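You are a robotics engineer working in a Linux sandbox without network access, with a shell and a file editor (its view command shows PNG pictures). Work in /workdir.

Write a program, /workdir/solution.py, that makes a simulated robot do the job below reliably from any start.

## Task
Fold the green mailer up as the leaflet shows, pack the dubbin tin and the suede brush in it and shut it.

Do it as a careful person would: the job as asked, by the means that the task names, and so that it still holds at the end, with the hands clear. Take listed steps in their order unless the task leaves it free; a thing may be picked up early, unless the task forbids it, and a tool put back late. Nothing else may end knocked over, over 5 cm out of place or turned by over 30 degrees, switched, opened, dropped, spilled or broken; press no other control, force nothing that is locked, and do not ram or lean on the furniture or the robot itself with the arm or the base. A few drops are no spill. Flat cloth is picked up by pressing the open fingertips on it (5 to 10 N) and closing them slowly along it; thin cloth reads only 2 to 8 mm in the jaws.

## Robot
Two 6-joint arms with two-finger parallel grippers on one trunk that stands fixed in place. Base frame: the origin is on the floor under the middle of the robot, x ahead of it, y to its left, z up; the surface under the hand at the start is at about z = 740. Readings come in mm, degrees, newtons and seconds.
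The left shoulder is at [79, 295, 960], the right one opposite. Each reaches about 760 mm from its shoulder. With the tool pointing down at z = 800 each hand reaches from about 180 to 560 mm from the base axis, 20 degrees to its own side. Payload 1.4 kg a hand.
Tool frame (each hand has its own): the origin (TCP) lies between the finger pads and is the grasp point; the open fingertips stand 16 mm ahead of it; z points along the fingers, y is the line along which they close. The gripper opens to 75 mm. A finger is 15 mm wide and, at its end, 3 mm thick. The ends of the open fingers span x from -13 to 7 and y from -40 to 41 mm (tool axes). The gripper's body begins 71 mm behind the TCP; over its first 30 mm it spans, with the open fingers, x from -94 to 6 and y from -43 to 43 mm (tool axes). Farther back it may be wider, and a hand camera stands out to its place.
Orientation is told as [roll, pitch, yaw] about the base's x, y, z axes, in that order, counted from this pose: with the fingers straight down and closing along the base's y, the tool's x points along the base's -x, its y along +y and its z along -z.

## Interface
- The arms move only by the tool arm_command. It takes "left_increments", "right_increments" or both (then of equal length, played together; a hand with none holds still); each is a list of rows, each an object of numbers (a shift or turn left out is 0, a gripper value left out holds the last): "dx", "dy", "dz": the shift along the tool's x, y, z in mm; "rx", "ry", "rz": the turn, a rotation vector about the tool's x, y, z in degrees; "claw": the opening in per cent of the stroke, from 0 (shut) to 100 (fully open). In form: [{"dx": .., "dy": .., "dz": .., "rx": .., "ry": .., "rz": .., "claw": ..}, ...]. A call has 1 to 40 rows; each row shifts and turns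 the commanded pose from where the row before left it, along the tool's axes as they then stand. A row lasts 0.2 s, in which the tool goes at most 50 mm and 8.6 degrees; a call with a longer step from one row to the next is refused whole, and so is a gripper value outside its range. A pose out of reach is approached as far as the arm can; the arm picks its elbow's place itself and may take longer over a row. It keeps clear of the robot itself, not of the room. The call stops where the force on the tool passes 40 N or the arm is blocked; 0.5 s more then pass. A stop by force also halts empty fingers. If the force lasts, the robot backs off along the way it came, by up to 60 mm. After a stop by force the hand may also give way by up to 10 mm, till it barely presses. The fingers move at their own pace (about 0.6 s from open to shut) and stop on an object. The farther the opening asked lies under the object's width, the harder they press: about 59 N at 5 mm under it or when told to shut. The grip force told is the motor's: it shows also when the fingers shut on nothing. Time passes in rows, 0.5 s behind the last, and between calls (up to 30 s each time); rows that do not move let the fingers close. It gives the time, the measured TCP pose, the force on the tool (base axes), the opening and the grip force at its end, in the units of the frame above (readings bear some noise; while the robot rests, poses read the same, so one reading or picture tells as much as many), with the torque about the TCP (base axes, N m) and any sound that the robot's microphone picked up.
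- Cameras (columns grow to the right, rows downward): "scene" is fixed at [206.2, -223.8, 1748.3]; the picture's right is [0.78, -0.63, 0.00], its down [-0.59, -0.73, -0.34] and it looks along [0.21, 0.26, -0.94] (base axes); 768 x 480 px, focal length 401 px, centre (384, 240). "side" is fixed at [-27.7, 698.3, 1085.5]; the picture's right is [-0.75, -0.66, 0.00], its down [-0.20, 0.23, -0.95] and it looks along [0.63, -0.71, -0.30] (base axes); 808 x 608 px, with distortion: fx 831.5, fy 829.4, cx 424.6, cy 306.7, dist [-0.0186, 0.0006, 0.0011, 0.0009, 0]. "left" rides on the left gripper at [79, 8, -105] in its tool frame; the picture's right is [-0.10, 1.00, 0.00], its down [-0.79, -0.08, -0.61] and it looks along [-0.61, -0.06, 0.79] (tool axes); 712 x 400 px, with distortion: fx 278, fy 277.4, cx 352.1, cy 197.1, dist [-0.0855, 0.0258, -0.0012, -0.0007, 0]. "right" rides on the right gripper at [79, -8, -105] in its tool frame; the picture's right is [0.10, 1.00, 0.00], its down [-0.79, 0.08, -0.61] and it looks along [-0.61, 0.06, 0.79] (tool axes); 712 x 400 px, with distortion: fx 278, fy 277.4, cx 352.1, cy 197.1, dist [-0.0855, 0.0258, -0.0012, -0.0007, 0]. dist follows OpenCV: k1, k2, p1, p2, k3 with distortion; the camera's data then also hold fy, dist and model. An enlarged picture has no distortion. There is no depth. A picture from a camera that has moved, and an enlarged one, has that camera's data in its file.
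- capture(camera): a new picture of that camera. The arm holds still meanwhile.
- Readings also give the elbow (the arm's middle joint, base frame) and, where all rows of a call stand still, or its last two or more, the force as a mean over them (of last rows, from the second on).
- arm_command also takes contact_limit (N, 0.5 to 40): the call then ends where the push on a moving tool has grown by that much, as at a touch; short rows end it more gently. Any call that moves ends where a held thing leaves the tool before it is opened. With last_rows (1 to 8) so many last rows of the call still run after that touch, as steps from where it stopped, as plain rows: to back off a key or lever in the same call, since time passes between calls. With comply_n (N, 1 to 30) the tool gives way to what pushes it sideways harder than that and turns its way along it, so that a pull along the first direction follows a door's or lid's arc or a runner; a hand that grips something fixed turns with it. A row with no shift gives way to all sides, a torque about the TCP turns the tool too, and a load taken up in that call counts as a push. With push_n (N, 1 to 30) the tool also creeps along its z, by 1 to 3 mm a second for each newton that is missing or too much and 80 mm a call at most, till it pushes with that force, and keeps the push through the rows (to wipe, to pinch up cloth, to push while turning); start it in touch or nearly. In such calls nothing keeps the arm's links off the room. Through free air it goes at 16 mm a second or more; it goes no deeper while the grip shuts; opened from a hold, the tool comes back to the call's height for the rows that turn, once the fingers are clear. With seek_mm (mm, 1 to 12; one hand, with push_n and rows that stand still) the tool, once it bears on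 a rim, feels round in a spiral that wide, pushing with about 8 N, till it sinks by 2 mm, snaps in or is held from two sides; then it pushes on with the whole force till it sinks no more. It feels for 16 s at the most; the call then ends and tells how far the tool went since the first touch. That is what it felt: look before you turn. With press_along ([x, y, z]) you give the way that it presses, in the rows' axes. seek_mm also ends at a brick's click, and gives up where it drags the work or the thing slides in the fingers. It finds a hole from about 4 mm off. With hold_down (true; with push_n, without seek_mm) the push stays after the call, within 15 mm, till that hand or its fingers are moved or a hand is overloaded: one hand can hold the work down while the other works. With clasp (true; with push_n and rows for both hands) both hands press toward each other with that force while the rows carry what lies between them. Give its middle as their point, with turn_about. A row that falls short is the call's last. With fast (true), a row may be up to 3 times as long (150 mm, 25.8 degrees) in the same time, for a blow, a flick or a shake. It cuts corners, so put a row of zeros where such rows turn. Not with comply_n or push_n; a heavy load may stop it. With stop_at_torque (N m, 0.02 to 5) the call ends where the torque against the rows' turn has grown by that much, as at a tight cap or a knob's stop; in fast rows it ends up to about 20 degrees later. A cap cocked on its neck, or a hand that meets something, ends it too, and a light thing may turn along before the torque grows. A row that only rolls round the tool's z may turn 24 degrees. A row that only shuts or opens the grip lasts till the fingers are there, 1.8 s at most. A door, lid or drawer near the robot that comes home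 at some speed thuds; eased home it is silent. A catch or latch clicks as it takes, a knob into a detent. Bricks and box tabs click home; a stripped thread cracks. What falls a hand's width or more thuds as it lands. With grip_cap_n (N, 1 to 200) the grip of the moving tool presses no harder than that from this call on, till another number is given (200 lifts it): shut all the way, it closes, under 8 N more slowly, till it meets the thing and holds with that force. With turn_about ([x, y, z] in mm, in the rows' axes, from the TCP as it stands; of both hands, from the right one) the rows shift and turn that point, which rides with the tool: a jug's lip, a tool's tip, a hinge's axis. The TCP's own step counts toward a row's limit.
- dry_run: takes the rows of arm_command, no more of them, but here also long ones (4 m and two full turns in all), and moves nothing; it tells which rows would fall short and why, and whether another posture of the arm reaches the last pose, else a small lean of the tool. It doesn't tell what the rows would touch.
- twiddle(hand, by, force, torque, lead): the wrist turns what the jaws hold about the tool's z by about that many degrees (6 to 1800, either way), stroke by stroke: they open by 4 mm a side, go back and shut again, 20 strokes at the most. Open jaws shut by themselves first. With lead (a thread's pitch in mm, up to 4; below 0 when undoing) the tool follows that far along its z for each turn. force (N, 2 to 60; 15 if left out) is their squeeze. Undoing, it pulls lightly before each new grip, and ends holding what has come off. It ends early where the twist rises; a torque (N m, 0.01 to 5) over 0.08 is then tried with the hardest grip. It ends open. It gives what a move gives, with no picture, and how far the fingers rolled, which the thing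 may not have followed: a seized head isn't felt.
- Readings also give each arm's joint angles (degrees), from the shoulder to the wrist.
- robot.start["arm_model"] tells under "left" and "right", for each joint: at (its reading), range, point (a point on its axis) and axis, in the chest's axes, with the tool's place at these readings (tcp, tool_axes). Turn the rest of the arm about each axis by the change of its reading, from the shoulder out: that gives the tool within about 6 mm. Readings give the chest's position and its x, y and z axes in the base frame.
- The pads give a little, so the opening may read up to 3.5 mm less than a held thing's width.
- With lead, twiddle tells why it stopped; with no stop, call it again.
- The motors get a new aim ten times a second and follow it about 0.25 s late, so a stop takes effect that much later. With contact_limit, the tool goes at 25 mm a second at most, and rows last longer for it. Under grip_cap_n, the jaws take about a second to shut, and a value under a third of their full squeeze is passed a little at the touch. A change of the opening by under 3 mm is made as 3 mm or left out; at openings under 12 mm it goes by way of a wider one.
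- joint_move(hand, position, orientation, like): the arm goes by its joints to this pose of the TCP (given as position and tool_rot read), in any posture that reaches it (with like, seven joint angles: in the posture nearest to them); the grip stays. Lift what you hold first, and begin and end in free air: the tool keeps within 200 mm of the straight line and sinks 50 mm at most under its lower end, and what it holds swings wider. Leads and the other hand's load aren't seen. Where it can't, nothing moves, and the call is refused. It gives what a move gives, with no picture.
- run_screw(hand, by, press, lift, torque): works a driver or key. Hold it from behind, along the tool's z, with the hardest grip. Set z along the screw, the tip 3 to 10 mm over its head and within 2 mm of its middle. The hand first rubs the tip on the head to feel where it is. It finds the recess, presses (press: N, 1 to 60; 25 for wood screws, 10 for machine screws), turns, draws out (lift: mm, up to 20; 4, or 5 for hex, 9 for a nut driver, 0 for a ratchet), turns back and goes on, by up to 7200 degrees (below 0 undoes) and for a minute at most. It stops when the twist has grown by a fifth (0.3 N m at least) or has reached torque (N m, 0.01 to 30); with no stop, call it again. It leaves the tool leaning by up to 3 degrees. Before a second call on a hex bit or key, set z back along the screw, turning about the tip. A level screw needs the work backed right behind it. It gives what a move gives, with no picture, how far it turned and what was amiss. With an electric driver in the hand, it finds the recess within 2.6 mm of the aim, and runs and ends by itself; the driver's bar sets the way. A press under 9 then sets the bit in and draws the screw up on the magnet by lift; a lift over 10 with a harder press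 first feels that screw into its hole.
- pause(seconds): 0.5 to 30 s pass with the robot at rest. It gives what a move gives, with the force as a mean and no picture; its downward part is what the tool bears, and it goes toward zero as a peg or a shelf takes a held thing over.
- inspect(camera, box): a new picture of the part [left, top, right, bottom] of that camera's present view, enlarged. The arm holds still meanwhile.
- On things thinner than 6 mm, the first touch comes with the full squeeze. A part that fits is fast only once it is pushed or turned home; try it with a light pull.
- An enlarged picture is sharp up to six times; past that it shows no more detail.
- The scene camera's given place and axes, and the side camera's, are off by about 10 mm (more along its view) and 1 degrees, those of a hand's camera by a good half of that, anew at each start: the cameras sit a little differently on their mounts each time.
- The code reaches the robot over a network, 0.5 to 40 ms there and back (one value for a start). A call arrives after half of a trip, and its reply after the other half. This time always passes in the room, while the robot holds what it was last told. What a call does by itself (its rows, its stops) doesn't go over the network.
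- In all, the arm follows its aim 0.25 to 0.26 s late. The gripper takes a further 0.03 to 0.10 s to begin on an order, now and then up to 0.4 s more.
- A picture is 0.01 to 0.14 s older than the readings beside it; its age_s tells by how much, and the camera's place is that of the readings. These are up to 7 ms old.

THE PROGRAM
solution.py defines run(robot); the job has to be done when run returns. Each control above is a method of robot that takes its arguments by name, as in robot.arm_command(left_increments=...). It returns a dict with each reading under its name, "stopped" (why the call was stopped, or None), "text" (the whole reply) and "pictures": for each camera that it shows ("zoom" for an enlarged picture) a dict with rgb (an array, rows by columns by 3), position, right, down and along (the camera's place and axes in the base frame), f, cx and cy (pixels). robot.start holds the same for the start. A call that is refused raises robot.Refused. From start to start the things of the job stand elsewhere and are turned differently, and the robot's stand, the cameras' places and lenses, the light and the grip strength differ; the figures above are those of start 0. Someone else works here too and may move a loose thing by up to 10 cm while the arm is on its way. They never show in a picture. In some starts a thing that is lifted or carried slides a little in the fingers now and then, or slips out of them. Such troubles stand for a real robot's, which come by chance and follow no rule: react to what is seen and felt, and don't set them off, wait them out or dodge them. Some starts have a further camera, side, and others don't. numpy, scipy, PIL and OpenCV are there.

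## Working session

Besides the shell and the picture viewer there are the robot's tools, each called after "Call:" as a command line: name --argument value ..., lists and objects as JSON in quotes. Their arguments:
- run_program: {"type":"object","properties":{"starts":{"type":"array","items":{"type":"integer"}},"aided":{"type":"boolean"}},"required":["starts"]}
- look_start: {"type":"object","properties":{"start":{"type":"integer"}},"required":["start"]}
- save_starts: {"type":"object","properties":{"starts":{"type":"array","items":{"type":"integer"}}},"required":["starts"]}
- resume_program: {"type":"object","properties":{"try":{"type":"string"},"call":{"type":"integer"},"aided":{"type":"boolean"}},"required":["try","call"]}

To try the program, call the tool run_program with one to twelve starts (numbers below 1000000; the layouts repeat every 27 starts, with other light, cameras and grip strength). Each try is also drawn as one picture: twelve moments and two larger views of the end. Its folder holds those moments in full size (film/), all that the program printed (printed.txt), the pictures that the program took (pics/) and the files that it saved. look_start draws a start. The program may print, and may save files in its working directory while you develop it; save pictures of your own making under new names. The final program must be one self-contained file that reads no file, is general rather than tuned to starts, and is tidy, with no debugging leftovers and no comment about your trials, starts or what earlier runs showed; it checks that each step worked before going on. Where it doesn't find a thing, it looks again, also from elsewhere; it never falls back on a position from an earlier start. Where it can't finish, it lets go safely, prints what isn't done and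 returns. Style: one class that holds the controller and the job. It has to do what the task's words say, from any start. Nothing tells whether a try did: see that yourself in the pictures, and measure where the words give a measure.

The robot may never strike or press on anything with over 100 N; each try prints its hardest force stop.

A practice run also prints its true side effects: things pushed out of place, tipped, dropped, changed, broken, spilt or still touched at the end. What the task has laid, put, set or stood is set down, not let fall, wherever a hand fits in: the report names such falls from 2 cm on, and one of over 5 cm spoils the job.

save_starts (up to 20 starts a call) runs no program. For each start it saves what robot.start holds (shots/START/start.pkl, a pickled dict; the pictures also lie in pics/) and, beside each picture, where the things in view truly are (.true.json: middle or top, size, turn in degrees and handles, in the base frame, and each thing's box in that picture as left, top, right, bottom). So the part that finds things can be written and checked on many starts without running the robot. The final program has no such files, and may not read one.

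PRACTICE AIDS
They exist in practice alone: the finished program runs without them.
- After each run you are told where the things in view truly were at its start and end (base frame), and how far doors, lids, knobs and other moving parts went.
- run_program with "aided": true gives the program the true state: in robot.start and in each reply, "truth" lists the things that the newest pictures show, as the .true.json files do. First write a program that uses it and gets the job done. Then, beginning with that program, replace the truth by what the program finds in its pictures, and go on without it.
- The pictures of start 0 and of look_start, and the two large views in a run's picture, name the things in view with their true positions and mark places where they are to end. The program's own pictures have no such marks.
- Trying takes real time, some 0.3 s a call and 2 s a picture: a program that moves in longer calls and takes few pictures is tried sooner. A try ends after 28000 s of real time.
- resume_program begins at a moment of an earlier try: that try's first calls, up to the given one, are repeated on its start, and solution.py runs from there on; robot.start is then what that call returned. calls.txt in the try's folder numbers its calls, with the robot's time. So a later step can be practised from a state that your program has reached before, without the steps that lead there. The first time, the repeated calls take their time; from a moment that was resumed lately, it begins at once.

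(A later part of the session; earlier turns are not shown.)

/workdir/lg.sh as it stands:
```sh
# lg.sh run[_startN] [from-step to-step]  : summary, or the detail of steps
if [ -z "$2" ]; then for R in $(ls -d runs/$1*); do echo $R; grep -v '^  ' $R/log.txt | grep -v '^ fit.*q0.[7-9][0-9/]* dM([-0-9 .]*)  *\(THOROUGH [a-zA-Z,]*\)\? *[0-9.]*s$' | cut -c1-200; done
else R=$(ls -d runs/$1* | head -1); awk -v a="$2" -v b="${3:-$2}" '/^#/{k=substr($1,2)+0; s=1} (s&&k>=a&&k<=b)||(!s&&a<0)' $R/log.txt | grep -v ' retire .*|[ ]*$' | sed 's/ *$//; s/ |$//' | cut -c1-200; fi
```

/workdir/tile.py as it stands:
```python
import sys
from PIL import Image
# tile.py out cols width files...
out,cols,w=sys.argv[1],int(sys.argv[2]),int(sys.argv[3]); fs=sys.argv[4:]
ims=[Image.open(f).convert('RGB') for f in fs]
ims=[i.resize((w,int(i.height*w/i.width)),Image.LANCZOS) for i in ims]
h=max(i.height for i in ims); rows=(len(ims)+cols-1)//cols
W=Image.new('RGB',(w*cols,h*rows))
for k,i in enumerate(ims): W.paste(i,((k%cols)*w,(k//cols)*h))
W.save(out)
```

View /workdir/v/a.png

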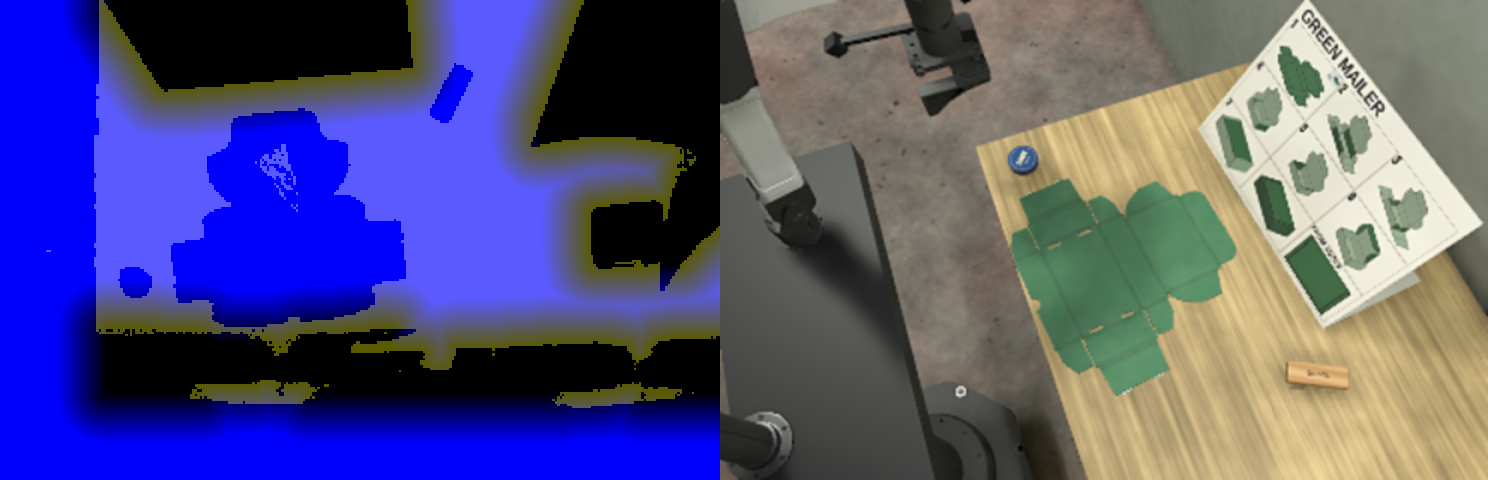

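```bash
cd /workdir && sh lg.sh 075_start0 2 3 | cut -c1-130; sh lg.sh 075_start0 7 7 | cut -c1-260;  sh lg.sh 075_start0 9 9 | cut -c1-150; grep -m1 -A0 'SHORT' runs/075_start0/log.txt | cut -c100-400
```

```text
#2 t78.3 [M=366,124,-159] -> turn the blank by 0 degrees or more
  [82] l fly (500 248 71) e(1 1 -1) F(0 -1 1) o0
  fit12 left q0.83/80 dM(4 1 0.2) [ 0.1 -1.9  1.9 -4.2  0.3 -1.1]   0.1s
  [85] l touch.fly (501 247 13) e(0 2 -1) F(0 0 1) o0
  [86] l touch (500 249 2) e(0 0 0) F(-3 0 3) o0 |  stopped in row 6 (left hand): the force
  [90] l  (569 137 5) e(-5 1 -3) F(-3 1 4) o0 | M=369,120,-161
  [92] l lift (570 137 81) e(-2 -1 7) F(0 1 -3) o0
 fit13 scene q0.90/281 dM(4 1 -0.1)    0.1s
 fit14 scene q0.90/283 dM(4 1 -0.1)   THOROUGH lo 0.3s
#3 t96.3 [M=369,120,-161] -> turn the blank by 0 degrees or more
  [100] l fly (507 238 72) e(2 2 -2) F(-1 0 1) o0
  fit15 left q0.85/75 dM(4 1 -0.2) [-0.3 -2.1  2.  -5.   0.5 -1.9]   0.1s
  [103] l touch.fly (508 239 12) e(1 2 0) F(-1 0 1) o0
  [104] l touch (508 240 3) e(0 0 0) F(-2 0 3) o0 |  stopped in row 6 (left hand): the force
  [108] l  (564 144 6) e(-3 1 -3) F(-4 2 5) o0 | M=372,117,-164
  [109] l lift (565 145 83) e(-1 -1 5) F(1 0 -1) o0
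 fit16 scene q0.88/283 dM(4 1 0.6)    0.1s
 fit17 scene q0.88/283 dM(4 1 0.6)  OFF rbe:-8/0 THOROUGH lo 0.4s
#7 t193.4 [lid=18 M=414,90,-168] -> break the walls' creases
  [198] l fly (2 -72 71) e(-2 0 -1) F(0 -1 0) o0
  fit28 left q0.79/120 dM(4 0 -0.1) [ 0.4 -2.3  2.2 -5.5 -1.1  1.6] OFF rbe:-9/0  0.2s
  [201] l pin.touch.fly (1 -73 16) e(-1 1 -1) F(0 1 1) o0
  [203] l pin.touch (2 -72 1) e(0 0 0) F(-2 0 4) o0 |  stopped in row 8 (left hand): the force
  [205] l pin.bear_down (4 -74 -2) e(-4 -9 -10) F(-3 -4 26) o0
  [208] r fly (50 281 71) e(0 -1 3) F(1 1 1) o52 H24
  fit29 right q0.82/101 dM(3 2 0.1) [-1.1  0.   2.9 -6.5  0.5 -0.3] OFF rbe:-9/0  0.2s
  [211] r  (24 223 44) e(-4 1 -1) F(2 0 1) o52 H25
  [216] r grip (19 223 44) e(1 1 -2) F(-3 2 1) o2 H24 | B=0 lid=17 tk=12
  [221] r follow (17 45 258) e(3 -6 0) F(3 4 0) o2 H24 | F=48 B=10 lid=32 tk=-11 lo=3 ro=3 M=411,107,-168,t48
  wait 3 | F=47 B=9
  [227] r follow (18 175 161) e(2 -4 -2) F(0 0 1) o2 H25 | F=21 B=2 lid=26 tk=1 lo=4 M=413,93,-168,t21
  [229] l lift (4 -86 66) e(-1 -1 4) F(0 0 -1) o0 H1 | lid=25 lo=1 ro=1 M=411,95,-168,t21
  [232] r follow (21 216 55) e(-1 -1 1) F(3 0 1) o2 H2 | B=0 lid=23 tk=6 M=409,96,-168
  [233] l fly (0 2 62) e(0 3 -2) F(1 0 1) o0 H3 | lbe=1 M=410,96,-168
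  [234] l pin.touch.fly (-1 3 18) e(1 2 -3) F(0 0 1) o0 H2
  [237] l pin.touch (-1 5 2) e(0 0 0) F(2 -1 0) o0 H0 |  stopped in row 8 (left hand): the force
  [239] l pin.bear_down (1 4 -2) e(3 -19 -14) F(-2 -6 25) o0 H1
  [243] r follow (21 17 168) e(0 0 0) F(3 5 3) o2 H24 | B=57 lid=59 tk=-20   SHORT row 20 (row 20: the arm would meet the other arm; short by 14.0 mm and 3.0 degrees)
!! break the walls' creases: the right hand fell short
  [244] r retire.jaws (20 14 168) e(1 3 1) F(1 3 1) o19 H25 | B=56 lid=57 tk=-3
  [246] r retire (393 78 218) e(-4 -8 2) F(-2 -4 -1) o19 H26 | B=21 lid=24
  [252] l retire (406 130 201) e(2 12 17) F(0 0 -1) o0 | tk=-4 M=409,100,-168
 fit30 scene q0.78/252 dM(4 3 0.2)  OFF F:18/21 B:18/21  1.9s
 fit31 scene q0.78/251 dM(4 3 0.2)  OFF B:18/21 THOROUGH ro,lo 0.8s
#9 t279.2 [F=18 B=20 lid=22 tk=-4 M=406,105,-170] -> break the walls' creases
  [283] l fly (0 -71 71) e(0 -1 -1) F(1 0 1) o0
  fit36 left q0.83/84 dM(4 4 -0.3) [ 0.6 -2.1  2.2 -6.1  2.2  2.7] OFF B:17/20 lid:25/22  0.2s
  [286] l pin.touch.fly (0 -73 16) e(0 1 -1) F(1 0 1) o0
  [288] l pin.touch (2 -73 0) e(0 0 0) F(1 -1 1) o0 | F=17 M=406,108,-170,t16 stopped in row 8 (left hand): the force
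  [290] l pin.bear_down (4 -74 -4) e(-5 -8 -9) F(-2 -4 26) o0 | lo=3 ro=3 M=406,108,-170,t17
  [293] r fly (51 242 151) e(-2 0 -2) F(1 0 0) o50 H26
  fit37 right q0.19/104 dM(4 1 -0.3) [-1.   0.1  2.9 -5.9  0.7 -0.1] OFF B:17/20 lid:25/22 ro:-4/3  0.2s
  [296] r  (25 195 107) e(-5 0 -1) F(3 0 2) o50 H27
  [301] r grip (22 195 106) e(-2 0 0) F(-2 0 1) o0 H26
!! break the walls' creases: the right hand does not hold what it should
  [302] r retire.jaws (22 196 106) e(0 -1 0) F(1 0 1) o19 H26
  [308] l retire (394 201 206) e(-4 5 14) F(0 0 -1) o0 | F=18 lid=21 lo=1 ro=1 M=405,112,-173
 fit38 scene q0.76/253 dM(3 3 0.2)  OFF B:17/20 lid:24/21  1.7s
 fit39 scene q0.76/254 dM(3 3 0.2)  OFF B:17/20 lid:24/21 THOROUGH ro,lo 0.8s
the arm would meet the other arm; short by 14.0 mm and 3.0 degrees)
```

```bash
cd /workdir && sh lg.sh 075_start7 7 9 | cut -c1-150; sh lg.sh 075_start2 14 15 | grep -v 'hold_base\|free_base' | cut -c1-150;  sh lg.sh 075_start2 20 20 | grep -v 'hold_base\|free_base' | cut -c1-150
```

```text
#7 t202.9 [lid=21 M=447,-14,11] -> break the walls' creases
  [209] r fly (0 -75 69) e(0 3 1) F(-2 0 1) o0
  fit28 right q0.76/104 dM(-0 2 -0.2) [ 0.7 -1.5 -1.7 -2.9  2.7  3.8] OFF F:4/0  0.2s
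  [212] r pin.touch.fly (-1 -74 17) e(1 2 -2) F(1 0 1) o0
  [214] r pin.touch (0 -74 1) e(0 0 0) F(3 -1 2) o0 |  stopped in row 9 (right hand): the force
  [216] r pin.bear_down (2 -75 -4) e(-4 -9 -14) F(-2 -4 27) o0
  [219] l fly (50 277 86) e(0 -1 0) F(0 0 1) o50 H26
  fit29 left q0.82/108 dM(-0 1 -0.8) [-0.1 -0.6  0.  -2.2 -4.6  0.8]   0.2s
  [222] l  (22 222 55) e(-2 -1 0) F(-1 0 1) o50 H26
  [227] l grip (19 221 55) e(1 0 0) F(2 3 0) o2 H25 | lid=22 tk=7
  [231] l follow (18 45 256) e(2 -6 2) F(0 4 -1) o3 H26 | F=48 B=9 lid=33 tk=-15 lo=3 ro=3 M=451,-31,11,t48
  wait 3 | tk=-14
  [238] l follow (19 175 158) e(1 -4 2) F(3 2 2) o2 H26 | F=19 B=2 lid=30 tk=-2 M=448,-16,11,t19
  [240] r lift (3 -87 60) e(-1 -3 8) F(-1 0 -2) o0 H1 | lid=29 lo=1 ro=1 M=447,-18,11,t19
  [242] l follow (21 217 55) e(-1 -2 1) F(1 0 2) o2 H1 | B=0 lid=22 tk=6 rfe=1 M=444,-20,10
  [244] r fly (0 1 64) e(0 4 -4) F(3 0 0) o0 H2 | lid=23 tk=5 rbe=1
  [245] r fly (-1 2 64) e(1 3 -4) F(1 -1 1) o0 H2
  [247] r fly (0 5 61) e(0 0 -1) F(0 1 0) o0 H1
  [248] r pin.touch.fly (0 6 16) e(0 -1 -1) F(1 0 1) o0 H2
  [250] r pin.touch (0 7 3) e(0 0 0) F(0 0 2) o0 H1 |  stopped in row 8 (right hand): the force
  [252] r pin.bear_down (3 6 -3) e(0 -16 -17) F(-3 -7 24) o0 H1
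  [257] l follow (22 4 165) e(0 0 0) F(2 5 2) o3 H26 | B=68 lid=55 tk=-29   SHORT row 20 (row 20: the arm would meet the other arm; short by 4.0 mm an
  [259] l follow (23 124 151) e(-3 5 8) F(-3 0 3) o3 H24 | B=24 lid=53 tk=-8 M=444,-19,10
  [261] l jaws (22 124 151) e(-2 5 7) F(0 0 -1) o50 H24 | B=28 lid=38 tk=-9
  [262] l  (44 139 203) e(1 8 7) F(0 1 -2) o50 H25 | B=29 lid=34
  [264] r lift (3 -21 80) e(-1 -2 11) F(-2 1 -2) o0 H2
 fit30 scene q0.77/347 dM(-0 -0 -0.2)  OFF F:11/19  1.6s
 fit31 scene q0.77/347 dM(-0 -0 -0.2)  OFF F:14/19 THOROUGH lo,ro 0.8s
#8 t272.9 [F=19 B=29 lid=34 tk=-9 M=444,-19,10] -> raise the front wall
  [279] r fly (27 -122 70) e(-2 2 0) F(3 1 1) o0
  fit32 right q0.66/97 dM(0 1 -0.7) [ 1.3 -1.4 -2.1 -0.4 -3.8  2.7] OFF F:15/19  0.2s
  [282] r touch.fly (26 -119 12) e(-1 2 0) F(1 0 1) o0
  [284] r touch (27 -119 1) e(0 0 0) F(-3 -2 1) o0 |  stopped in row 7 (right hand): the force
  [288] l fly (2 20 84) e(-2 0 -4) F(0 0 1) o0 H2
  [289] l fly (2 20 84) e(-2 0 -4) F(1 1 0) o0 H2
  fit33 left q0.71/71 dM(0 -1 -0.4) [-0.9 -0.3  0.  -2.7 -1.7  2.7] OFF F:16/19  0.2s
  [292] l pin.touch.fly (1 20 18) e(-1 0 -3) F(0 0 2) o0 H1
  [294] l pin.touch (1 19 2) e(0 0 0) F(1 1 -1) o0 H1 |  stopped in row 9 (left hand): the force
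  [296] l pin.bear_down (2 21 -2) e(4 16 -13) F(0 5 17) o0 H1
  [301] r sweep_wall (28 -28 19) e(-3 14 -6) F(0 -12 15) o0 H17 | F=142 lfe=-13 lo=0 rfe=-13 ro=0
  [303] r sweep_wall (28 -27 18) e(-3 13 -5) F(-2 -8 10) o0 H18 | F=145 lfe=-24 rfe=-24
  wait 8 | F=146 lfe=-28 rfe=-28
  [313] r sweep_wall (22 -127 61) e(3 3 2) F(0 0 -1) o0 H18 | F=87 lfe=-12 rfe=-12
  [316] l lift (4 29 123) e(-2 2 7) F(0 0 -1) o0 H2
 fit34 scene q0.86/286 dM(-0 -1 -0.3)    2.1s
#9 t325.2 [F=87 B=29 lid=34 tk=-9 lfe=-12 rfe=-12 M=444,-19,10] -> raise the back wall
  [331] r fly (0 -20 82) e(0 2 -2) F(1 0 1) o0
  fit35 right q0.94/96 dM(-1 -2 -0.1) [ 1.  -1.  -1.9 -2.8 -2.1  1.4]   0.1s
  [334] r pin.touch.fly (0 -19 17) e(0 1 -2) F(-1 0 1) o0
  [336] r pin.touch (1 -18 3) e(0 0 0) F(2 0 2) o0 | F=85 stopped in row 8 (right hand): the force
  [338] r pin.bear_down (2 -19 0) e(0 -10 -11) F(2 -4 16) o0 | F=81
  [342] l fly (-2 182 47) e(2 -2 -2) F(0 0 1) o0 H18
  fit36 left q0.88/32 dM(-0 -3 -0.3) [-1.5 -0.4 -0.1 -1.2 -3.8  1.3] OFF F:86/81 lid:37/34  0.1s
  [348] l sweep_wall (8 49 2) e(-8 -35 10) F(0 15 6) o0 H22 | B=84 lid=31 M=444,-21,11
  [351] l sweep_wall (8 48 2) e(-8 -34 11) F(0 18 10) o0 H19
  wait 8
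  [361] l sweep_wall (-5 123 59) e(5 1 3) F(-2 -1 -1) o0 H20 | B=48 tk=-10 M=445,-21,11
  [362] l  (-1 203 71) e(1 -3 -1) F(0 0 0) o0 H19
  [364] r lift (1 -40 105) e(0 0 7) F(-1 1 -1) o0 H1
 fit37 scene q0.73/259 dM(-0 -2 -0.6)  OFF B:66/48 lid:6/31 tk:-0/-10  3.3s
 fit38 scene q0.88/260 dM(-0 -2 -0.6)   THOROUGH B,lbe,rbe,rw,lid,lw,ro 5.8s
#14 t551.1 [F=80 B=78 lid=3 tk=-2 lfe=91 lbe=81 rfe=92 rbe=83 M=436,52,-89] -> curl the right flap
  fit48 left q0.94/118 dM(-2 -4 0.5) [ 0.6  2.1 -2.   3.5 -5.9  5.8]   0.1s
  [573] r fly (205 -15 51) e(0 1 -1) F(1 0 2) o75 H19
  fit49 right q0.82/109 dM(-5 2 -0.9) [ 0.6  1.6 -1.3  5.9 -3.   3.2]   0.3s
  [576] r touch.fly (199 -17 14) e(0 3 -2) F(0 0 2) o75 H19
  [578] r touch (199 -17 1) e(0 0 0) F(0 -2 3) o75 H23 |  stopped in row 7 (right hand): the force
  [580] r  (195 -18 0) e(-20 4 0) F(6 -3 9) o75 H22
  [583] r  (167 -19 43) e(-35 5 0) F(10 -3 7) o75 H20 | rt=22 ri=30
  [586] r  (170 -19 35) e(-62 5 -1) F(16 -3 12) o57 H23 | rt=10 ri=31 M=436,53,-89
  wait 4
  [592] r  (216 -8 89) e(-1 -6 2) F(0 0 -1) o56 H21 | rt=7 ri=14
 fit50 scene q0.83/323 dM(-3 -2 0.2)    1.0s
 fit51 scene q0.83/323 dM(-3 -2 0.2)   THOROUGH F 0.5s
#15 t604.0 [F=80 B=78 lid=2 tk=-2 lfe=91 lbe=81 rfe=92 rbe=83 rt=7 ri=14 M=432,55,-89] -> curl the right flap
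  fit52 left q0.97/122 dM(-3 -2 0.3) [ 1.   2.1 -1.6  6.5 -6.2  3.7]   0.1s
  [623] r fly (205 -15 53) e(0 1 -3) F(1 0 2) o74 H22
  fit53 right q0.84/112 dM(-4 -0 -0.4) [ 0.6  2.  -1.7  4.2 -5.6  3.5]   0.3s
  [626] r touch.fly (200 -16 11) e(-1 2 1) F(1 0 1) o74 H21
  [628] r touch (201 -17 1) e(0 0 0) F(0 -2 6) o74 H21 |  stopped in row 6 (right hand): the force
  [629] r  (197 -18 0) e(-22 4 -1) F(7 -4 10) o75 H21
  [633] r  (141 -15 43) e(-9 1 0) F(5 -2 2) o75 H21 | ro=12 rt=27 ri=42
  [635] r  (118 -15 34) e(-10 1 0) F(4 -1 1) o56 H22 | rfe=118 ro=4 rt=80 ri=43
  wait 4 | rfe=119 rt=84 ri=40
  [642] r  (214 -9 89) e(1 -5 2) F(1 0 -1) o56 H21 | rt=46 ri=21
 fit54 scene q0.84/320 dM(-4 -1 0.3)    0.6s
 fit55 scene q0.84/320 dM(-4 -1 0.3)   THOROUGH F 0.4s
#20 t912.6 [F=88 B=88 tk=-2 lfe=91 lbe=81 rfe=89 rbe=89 ro=90 rt=79 ri=100 M=424,59,-89] -> curl the left flap
  fit70 right q0.91/73 dM(-1 2 0.5) [ 0.1  1.2 -1.5  9.4  2.8  3.3]   0.1s
  [931] l fly (206 -14 49) e(-1 0 1) F(-1 -1 1) o75 H21
  fit71 left q0.83/126 dM(-2 -1 1.3) [-0.4  2.4 -0.8  7.1 -0.1  5.1]   0.1s
  [934] l touch.fly (199 -14 13) e(0 0 -1) F(0 0 1) o75 H20
  [936] l touch (200 -16 -1) e(0 0 0) F(0 0 6) o75 H21 |  stopped in row 7 (left hand): the force
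  [938] l  (195 -16 -1) e(-20 2 -1) F(6 -1 8) o75 H21
  [941] l  (143 -15 42) e(-11 1 -1) F(3 -2 2) o75 H22 | lo=10 lt=26 li=43
  [943] l  (117 -16 31) e(-9 2 1) F(2 -2 2) o56 H21 | lo=4 lt=31 li=96
  wait 4 | li=98
  [950] l  (215 -10 90) e(0 -4 0) F(-1 0 -1) o56 H21 | lt=15 li=54
 fit72 scene q0.96/260 dM(-2 -0 0.3)    0.8s
```

```bash
cd /workdir; sh lg.sh 074 13 15 | grep -v 'hold_base\|free_base\|fit' | cut -c1-130
```

```text
#13 t653.3 [tk=-6 lfe=95 lbe=82 rt=80 M=442,37,-90] -> curl the left flap
  [670] l fly (206 -17 50) e(-1 3 0) F(-1 1 0) o75 H20
  [672] l touch.fly (199 -15 14) e(0 1 -2) F(0 -1 2) o75 H20
  [674] l touch (199 -15 2) e(0 0 0) F(1 -1 2) o75 H21 |  stopped in row 7 (left hand): the force
  [676] l  (194 -16 0) e(-19 2 0) F(6 -2 9) o75 H23
  [679] l  (142 -14 41) e(-10 0 2) F(5 -1 2) o75 H22 | lo=12 lt=36 li=32
  [681] l  (116 -14 34) e(-8 0 0) F(4 -2 2) o56 H22 | lo=6 lt=97 li=28
  wait 4 | lt=101 li=25
  [688] l  (215 -9 90) e(0 -5 1) F(0 -1 -1) o56 H22 | lt=56 li=13
#14 t698.7 [F=88 B=88 tk=-6 lfe=95 lbe=82 lt=56 li=13 rfe=89 rbe=89 ro=90 rt=80 ri=99 M=438,35,-90] -> raise the left wall
  [720] l fly (161 -10 75) e(0 0 -4) F(1 0 1) o44 H21
  [723] l  (144 -15 22) e(0 5 -3) F(0 0 2) o44 H20
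  [728] l grip (145 -12 21) e(-1 2 -2) F(1 0 0) o2 H21 | lt=59 li=11
  [730] l  (103 -12 69) e(-5 2 1) F(3 -2 -3) o3 H21 | lbe=87 lo=69 lt=24 li=2
  wait 5 | lt=23
  [736] l jaws (101 -9 71) e(-3 -1 -1) F(1 -2 0) o30 H20 | lbe=84 lo=47 lt=46 li=10
  [738] l  (182 -11 108) e(-2 1 2) F(-1 2 0) o30 H21 | lt=47
#15 t750.2 [F=88 B=88 tk=-6 lfe=95 lbe=82 lo=37 lt=47 li=10 rfe=89 rbe=89 ro=90 rt=80 ri=99 M=438,34,-91] -> roll the left wall in
  [766] l fly (151 -17 121) e(-1 2 -1) F(0 0 1) o48 H20
  [770] l fly (187 -6 37) e(-2 -1 1) F(0 1 1) o48 H21
  [772] l press (119 -9 38) e(-1 2 0) F(2 0 0) o48 H21 | lbe=87 lo=66 lt=69 li=14
  [774] l press (91 -9 38) e(-4 2 0) F(3 -2 2) o48 H21 | lbe=89 lo=89 lt=59
  [775] l press (90 -6 34) e(4 -1 -3) F(2 -2 0) o45 H21 | lbe=90 lo=90 lt=79 li=17
  [776] l press (92 -4 29) e(4 -3 -3) F(0 -2 2) o39 H22 | lfe=91 lbe=89 lo=88 lt=98 li=22
  [777] l press (91 -2 21) e(5 -5 -5) F(1 -3 4) o35 H21 | lfe=90 li=40
  [778] l press (90 -2 13) e(5 -5 -4) F(0 -2 2) o34 H22 | lfe=89 li=49
  [780] l  (85 -3 13) e(0 -4 -1) F(-1 0 0) o9 H21 | lfe=90 lbe=90 lo=90 lt=74 li=106 M=438,34,-90
  [781] l  (85 -2 15) e(0 -5 1) F(-2 2 -8) o9 H22
  [782] l jaws (86 -5 15) e(-1 -2 1) F(0 2 -1) o16 H20 | lt=77 li=102
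  [783] l  (87 -6 26) e(-2 -1 0) F(1 1 -1) o16 H20 | lbe=89 lt=78 li=101
  [786] l grip (85 -7 26) e(0 0 0) F(-1 0 0) o9 H22 | lbe=90 lt=79 li=102 M=438,35,-90
  [786] l  (86 -7 25) e(-1 0 -3) F(1 -3 1) o9 H19
  [787] l  (87 -7 24) e(-2 0 -6) F(1 -5 12) o9 H20 | li=101
  [788] l  (87 -7 23) e(-2 0 -9) F(2 -9 23) o9 H23
  [789] l  (87 -8 21) e(-2 1 -11) F(3 -12 29) o9 H21 | F=89 B=89 lt=81 li=100 rfe=90 rbe=90  click, click
  [790] l jaws (87 -8 13) e(-2 1 -3) F(0 -1 1) o26 H21 | lfe=89 lbe=89 li=98
  [791] l  (191 -15 139) e(-1 -5 1) F(0 2 0) o26 H22
```

```bash
cd /workdir; sh lg.sh 075_start2 18 19 | grep -v 'hold_base\|free_base\|fit\|fly' | cut -c1-130;  sh lg.sh 075_start2 22 23 | grep -v 'hold_base\|free_base\|fit\|fly' | cut -c1-130
```

```text
#18 t768.3 [F=87 B=82 tk=-2 lfe=91 lbe=81 rfe=92 rbe=83 ro=25 rt=46 ri=20 M=427,59,-89] -> roll the right wall in
  [798] r press (120 -7 36) e(-2 0 2) F(2 -3 1) o48 H20 | ro=48 rt=67 ri=28
  [799] r press (90 -4 36) e(-3 -3 2) F(4 -3 1) o48 H20 | rbe=86 ro=74 rt=62
  [800] r press (87 -2 34) e(7 -5 -3) F(1 -3 2) o44 H21 | rbe=88 ro=84 rt=71 ri=30
  [801] r press (86 1 30) e(10 -8 -4) F(1 -1 3) o38 H21 | rbe=89 ro=86 rt=81 ri=39
  [802] r press (84 2 20) e(12 -9 -4) F(0 -1 3) o34 H22 | ro=88 rt=85 ri=56
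  [803] r press (84 2 13) e(11 -9 -4) F(1 -2 2) o34 H20 | rt=84 ri=64
  [805] r  (79 1 12) e(6 -8 0) F(-2 -1 0) o9 H21 | B=83 rfe=90 rbe=90 ro=90 rt=70 ri=110
  [806] r  (79 1 13) e(6 -8 3) F(-6 2 -1) o9 H20 | M=427,58,-89
  [808] r jaws (78 0 12) e(7 -7 4) F(1 0 0) o16 H21 | ri=109
  [809] r  (80 -1 21) e(5 -6 5) F(-2 1 -2) o16 H21 | rfe=89 rbe=89 rt=69 ri=107
  [811] r grip (79 -2 22) e(6 -5 4) F(-6 4 0) o9 H21 | rfe=90 rbe=90 rt=70 ri=110
  [812] r  (79 -2 21) e(6 -5 1) F(-5 2 0) o9 H21
  [813] r  (80 -3 20) e(5 -4 -2) F(-3 0 6) o9 H21
  [814] r  (80 -3 19) e(5 -4 -5) F(-3 0 13) o9 H20
  [814] r  (80 -3 18) e(5 -4 -8) F(-1 -6 22) o9 H19
  [815] r  (80 -3 17) e(5 -4 -11) F(-1 -8 28) o9 H19
  [816] r  (81 -4 13) e(4 -3 -11) F(0 -9 31) o9 H19
  [817] r  (82 -4 11) e(3 -3 -13) F(2 -13 36) o9 H22 | rt=71 ri=109
  [819] r jaws (79 -2 20) e(6 -5 -22) F(0 0 1) o26 H21 | rt=70
  [821] r  (190 -16 136) e(0 -4 4) F(-1 1 0) o26 H20 | ri=108
#19 t832.5 [F=87 B=82 tk=-2 lfe=91 lbe=81 rfe=89 rbe=83 ro=52 rt=47 ri=65 M=425,60,-89] -> roll the right wall in
  [864] r press (118 -10 39) e(0 3 -1) F(1 -1 1) o48 H21
  [866] r press (83 -7 42) e(4 0 -4) F(2 -2 2) o48 H21 | rfe=92 rbe=88 ro=85
  [867] r press (89 -9 41) e(-2 2 3) F(0 0 -1) o30 H22 | B=81 rbe=85 ro=72
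  [868] r press (88 -8 37) e(-1 1 1) F(1 -1 0) o22 H21 | rbe=87 ro=78 rt=49 ri=69
  [869] r press (86 -8 35) e(1 1 -3) F(1 -3 4) o22 H21 | ro=80 rt=51 ri=71
  [870] r press (82 -7 34) e(5 0 -6) F(3 -3 3) o22 H19 | rbe=88 ro=86 rt=52 ri=72
  wait 7 | ro=85 rt=55
  [878] r press (88 -8 35) e(1 1 1) F(1 0 -2) o44 H22 | B=80 rbe=86 ro=75 rt=48 ri=65
  [880] r press (90 -7 34) e(4 0 -3) F(2 -1 0) o44 H22 | rbe=85 ro=72 rt=49
  [881] r press (86 -5 32) e(10 -2 -6) F(2 -2 1) o41 H21 | rbe=87 ro=81 rt=51 ri=71
  [882] r press (86 -4 22) e(10 -3 -6) F(-1 1 2) o35 H22 | B=82 rbe=89 ro=86 ri=91
  [883] r press (85 -5 15) e(10 -2 -6) F(2 -1 1) o35 H21 | ro=88 rt=61
  [885] r  (78 -6 13) e(7 -1 -1) F(-5 3 0) o9 H20 | rfe=90 rbe=90 ro=90 rt=70 ri=111
  [886] r  (79 -7 15) e(6 0 1) F(-5 1 -6) o9 H20 | ri=110 M=426,59,-89
  [888] r jaws (77 -7 13) e(8 0 3) F(-1 -1 -1) o16 H22 | rfe=89 rbe=89 ro=89 rt=68 ri=104 M=425,58,-89
  [889] r  (77 -6 26) e(8 -1 0) F(-2 1 -3) o16 H22 | rt=66 ri=101
  [892] r grip (79 -6 26) e(6 -1 0) F(-1 1 0) o10 H22 | rfe=90 rbe=90 ro=90 rt=70 ri=109
  [892] r  (79 -7 26) e(6 0 -4) F(-2 0 2) o10 H21
  [893] r  (80 -7 25) e(5 0 -7) F(0 -1 9) o10 H19
  [894] r  (80 -7 24) e(5 0 -10) F(0 -4 18) o10 H22
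  [895] r  (80 -7 23) e(5 0 -13) F(2 -8 22) o10 H22
  [895] r  (80 -7 22) e(5 0 -16) F(1 -9 28) o10 H22
  [896] r  (81 -7 18) e(4 0 -16) F(2 -10 28) o10 H22 | rt=74 ri=106
  [897] r  (80 -5 15) e(5 -2 -17) F(2 -9 27) o10 H22 | B=83 rfe=89 rt=80 ri=100  click, click
  [899] r jaws (79 -4 18) e(6 -3 -20) F(-1 -1 0) o26 H20 | F=88 B=88 rbe=89 rt=79
  [901] r  (189 -14 139) e(1 -6 1) F(-1 1 0) o26 H23
#22 t1011.3 [F=88 B=88 tk=-2 lfe=91 lbe=82 lo=36 lt=14 li=40 rfe=89 rbe=89 ro=90 rt=79 ri=100 M=419,54,-89] -> roll the left wall 
  [1037] l press (119 -9 38) e(-1 2 0) F(2 1 1) o48 H20 | lbe=88 lo=75 lt=22 li=66
  [1038] l press (89 -7 37) e(-2 0 1) F(3 -3 3) o48 H19 | lbe=90 lo=90 lt=20 li=64
  [1039] l press (89 -3 34) e(5 -4 -3) F(-1 -1 1) o44 H21 | lt=26 li=83
  [1040] l press (90 -1 29) e(6 -6 -3) F(1 -2 3) o41 H22 | lbe=89 lo=86 lt=30 li=100
  [1041] l press (89 -2 19) e(7 -5 -3) F(0 -1 4) o35 H22 | lfe=89 lt=28 li=113
  [1042] l press (89 -2 11) e(6 -5 -2) F(0 -2 2) o33 H21 | lo=87 lt=23 li=120
  [1044] l  (83 -2 11) e(2 -5 1) F(-2 1 0) o9 H22 | lfe=90 lbe=90 lo=91 lt=53 li=125
  [1046] l  (83 -2 13) e(2 -5 3) F(-3 3 -4) o8 H23 | lt=57 li=122
  [1047] l jaws (82 -3 11) e(3 -4 5) F(1 -1 1) o16 H22 | lo=90 lt=52 li=120
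  [1048] l  (80 -4 25) e(5 -3 1) F(-1 2 -2) o16 H21 | lt=45 li=122
  [1051] l grip (83 -4 24) e(2 -3 2) F(0 1 -6) o9 H22 | lo=91 lt=55 li=123
  [1052] l  (83 -4 23) e(2 -3 -1) F(1 -2 2) o8 H22 | lt=57 li=122
  [1052] l  (84 -5 22) e(1 -2 -4) F(0 -2 13) o8 H20 | lt=58 li=121
  [1053] l  (84 -5 21) e(1 -2 -7) F(2 -9 25) o8 H20 | lo=90 lt=59 li=120
  [1054] l  (85 -5 19) e(0 -2 -9) F(2 -10 29) o9 H20 | lt=60 li=119
  [1055] l  (85 -5 15) e(0 -2 -9) F(2 -11 29) o9 H21 | F=89
  [1055] l  (85 -4 10) e(0 -3 -8) F(3 -9 29) o9 H21 | lt=61
  [1056] l  (86 -3 7) e(-1 -4 -9) F(3 -10 30) o9 H21 | li=118
  [1058] l jaws (83 0 13) e(2 -7 -15) F(-1 0 0) o26 H23 | lt=53 li=115
  [1060] l  (190 -15 140) e(0 -5 0) F(0 2 0) o26 H22 | lt=34 li=70
#23 t1071.6 [F=89 B=88 tk=-2 lfe=89 lbe=85 lo=52 lt=34 li=70 rfe=89 rbe=89 ro=90 rt=79 ri=100 M=418,54,-89] -> roll the left wall 
  [1099] l press (121 -5 40) e(-3 -2 -2) F(0 -1 2) o48 H20
  [1100] l press (93 -6 37) e(-6 -1 1) F(2 -2 2) o48 H21 | lbe=89 lo=82
  [1102] l press (95 -5 41) e(-8 -2 3) F(1 0 0) o30 H22 | lbe=88 lo=76 lt=35 li=74
  [1103] l press (92 -5 39) e(-5 -2 -1) F(3 -1 4) o22 H20 | lbe=89 lo=86 lt=38 li=87
  [1103] l press (89 -4 36) e(-2 -3 -4) F(5 -4 9) o22 H20 | lfe=90 lbe=90 lo=90 lt=40 li=92
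  [1104] l press (87 -2 34) e(0 -5 -6) F(12 -7 13) o23 H21 | lt=47
  wait 7
  [1113] l press (93 -3 33) e(-4 -4 3) F(1 0 -3) o44 H22 | lbe=88 lo=79 lt=34 li=71
  [1114] l press (93 -1 32) e(1 -6 -1) F(0 0 0) o44 H22 | lo=77 lt=38 li=82
  [1115] l press (92 1 29) e(4 -8 -3) F(1 -2 2) o39 H21 | lfe=91 lbe=89 lo=82 li=94 rfe=90
  [1116] l press (90 1 20) e(6 -8 -4) F(0 -1 2) o36 H23 | lfe=89 lo=85 lt=42 li=101
  [1117] l press (90 0 12) e(5 -7 -3) F(0 -1 1) o33 H23 | lo=87 lt=43 li=107
  [1119] l  (84 -1 12) e(1 -6 0) F(-4 4 0) o8 H23 | B=89 lfe=90 lbe=90 lo=91 lt=57 li=123
  [1120] l  (84 -1 14) e(1 -6 2) F(-5 2 -8) o8 H21 | li=122 M=418,55,-89
  [1122] l jaws (82 -3 12) e(3 -4 4) F(0 1 0) o16 H20 | lo=90 lt=55 li=119 M=417,55,-89
  [1123] l  (83 -1 26) e(2 -6 0) F(-2 0 -3) o16 H21 | lt=50
  [1125] l grip (84 -1 26) e(1 -6 0) F(-3 2 0) o8 H20 | lo=91 lt=56 li=123
  [1126] l  (85 -1 25) e(0 -6 -3) F(-3 0 1) o8 H19 | li=122
  [1127] l  (85 -2 24) e(0 -5 -6) F(-2 -3 13) o8 H19 | lt=57
  [1128] l  (85 -2 23) e(0 -5 -9) F(1 -9 26) o8 H20 | lt=58 li=121
  [1128] l  (86 -3 19) e(-1 -4 -9) F(-1 -10 30) o8 H21 | lo=90 lt=59 li=120
  [1129] l  (85 -1 24) e(0 0 0) F(2 -9 18) o8 H9 | lt=60 stopped in row 1 (left hand): the force
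!! roll the left wall in: the left hand was stopped
  [1132] l retire.jaws (84 0 25) e(1 -1 -2) F(-2 1 0) o75 H9 | lfe=89 lbe=86 lo=52 lt=33 li=70
  [1139] r retire (393 -39 215) e(-3 0 3) F(0 0 -1) o0 | M=417,54,-89
```

```bash
cd /workdir && grep -h 'fit.* \(left\|right\) q0.[0-6]' runs/075*/log.txt runs/074*/log.txt | cut -c1-140 | head -20; python3 tile.py v/a.png 2 700 runs/075_start2/o42.jpg runs/075_start7/o32.jpg runs/075_start7/o20.jpg runs/075_start7/o55.jpg
```

```text
  fit33 right q0.20/103 dM(5 0 0.4) [-1.   0.1  2.9 -6.1  0.7 -0.2] OFF B:18/21 ro:-5/3  0.2s
  fit37 right q0.19/104 dM(4 1 -0.3) [-1.   0.1  2.9 -5.9  0.7 -0.1] OFF B:17/20 lid:25/22 ro:-4/3  0.2s
  fit41 right q0.19/111 dM(3 1 0.2) [-1.   0.2  2.9 -5.8  0.7 -0.1] OFF B:17/20 lid:24/21  0.2s
  fit45 right q0.18/112 dM(4 0 -0.1) [-1.   0.2  2.9 -5.7  0.7 -0. ]   0.2s
  fit29 right q0.68/76 dM(-5 -0 1.1) [ 1.   1.1 -0.3  0.7 -1.9 -1.5] OFF B:23/27 lid:34/29  0.2s
  fit30 left q0.68/61 dM(-6 -5 1.5) [-1.6  1.5 -2.4  3.6  5.4  6.3] OFF B:23/27 lid:34/29  0.2s
  fit34 left q0.00/16 dM(-5 1 0.7) [-1.6  1.5 -2.5  3.5  6.6  5.7] OFF F:88/81 B:24/27 lid:34/28 rfe:-1/-13 lfe:-1/-13  0.2s
  fit42 right q0.31/135 dM(-4 -4 -0.1) [ 1.   2.4 -0.1 -4.3 -6.7 -4.4] OFF lfe:-0/-12  0.2s
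  fit91 left q0.65/116 dM(0 -4 0.6) [ 0.2  2.9 -0.4  3.9  3.3  3.9]   0.3s
  fit12 left q0.69/125 dM(-3 2 -0.3) [-0.2 -0.5 -1.  -1.3 -1.9 -3.8] OFF lid:-5/0  0.2s
  fit15 left q0.67/85 dM(-4 2 -0.6) [-0.1 -0.6 -1.  -2.4 -1.1 -4.3] OFF lid:-7/0  0.2s
  fit21 left q0.67/128 dM(-1 2 -0.2) [ 0.3 -0.1 -0.9 -1.4  0.1 -1.5] OFF B:3/0 lid:-8/0  0.2s
  fit32 right q0.66/97 dM(0 1 -0.7) [ 1.3 -1.4 -2.1 -0.4 -3.8  2.7] OFF F:15/19  0.2s
  fit57 right q0.68/149 dM(-0 -0 -0.2) [ 0.5 -0.8 -2.6 -2.5 -3.   4.7] OFF rfe:120/-75  0.3s
  fit64 right q0.69/119 dM(0 -1 -0.1) [ 1.4 -0.1 -2.3 -2.8  1.4  2.8] OFF rfe:118/-75 lfe:95/-74 lbe:93/-12  0.2s
  fit67 left q0.53/135 dM(1 -1 -0.5) [-0.5 -0.1 -0.1 -4.5 -0.7  0.9] OFF rfe:115/-75 lfe:91/-74 lbe:91/-12  0.2s
  fit70 left q0.54/141 dM(0 -1 -0.5) [-0.5 -0.1 -0.1 -4.5 -0.7  0.8] OFF rfe:113/-75 lfe:91/-74 lbe:91/-12  0.3s
  fit73 left q0.54/138 dM(0 -1 -0.5) [-0.5 -0.1 -0.1 -4.5 -0.6  0.8] OFF rfe:113/-75 lfe:91/-74 lbe:92/-12  0.3s
  fit77 right q0.66/108 dM(-1 -0 -0.0) [ 1.8 -0.4 -2.4 -2.   0.9  0.5] OFF rfe:112/-75 lfe:5/-74 lbe:91/-12  0.3s
  fit78 left q0.51/193 dM(-1 -0 -0.0) [-0.5 -0.1 -0.  -4.3 -0.8  0.9] OFF rfe:112/-75 lfe:5/-74 lbe:91/-12  0.3s
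```

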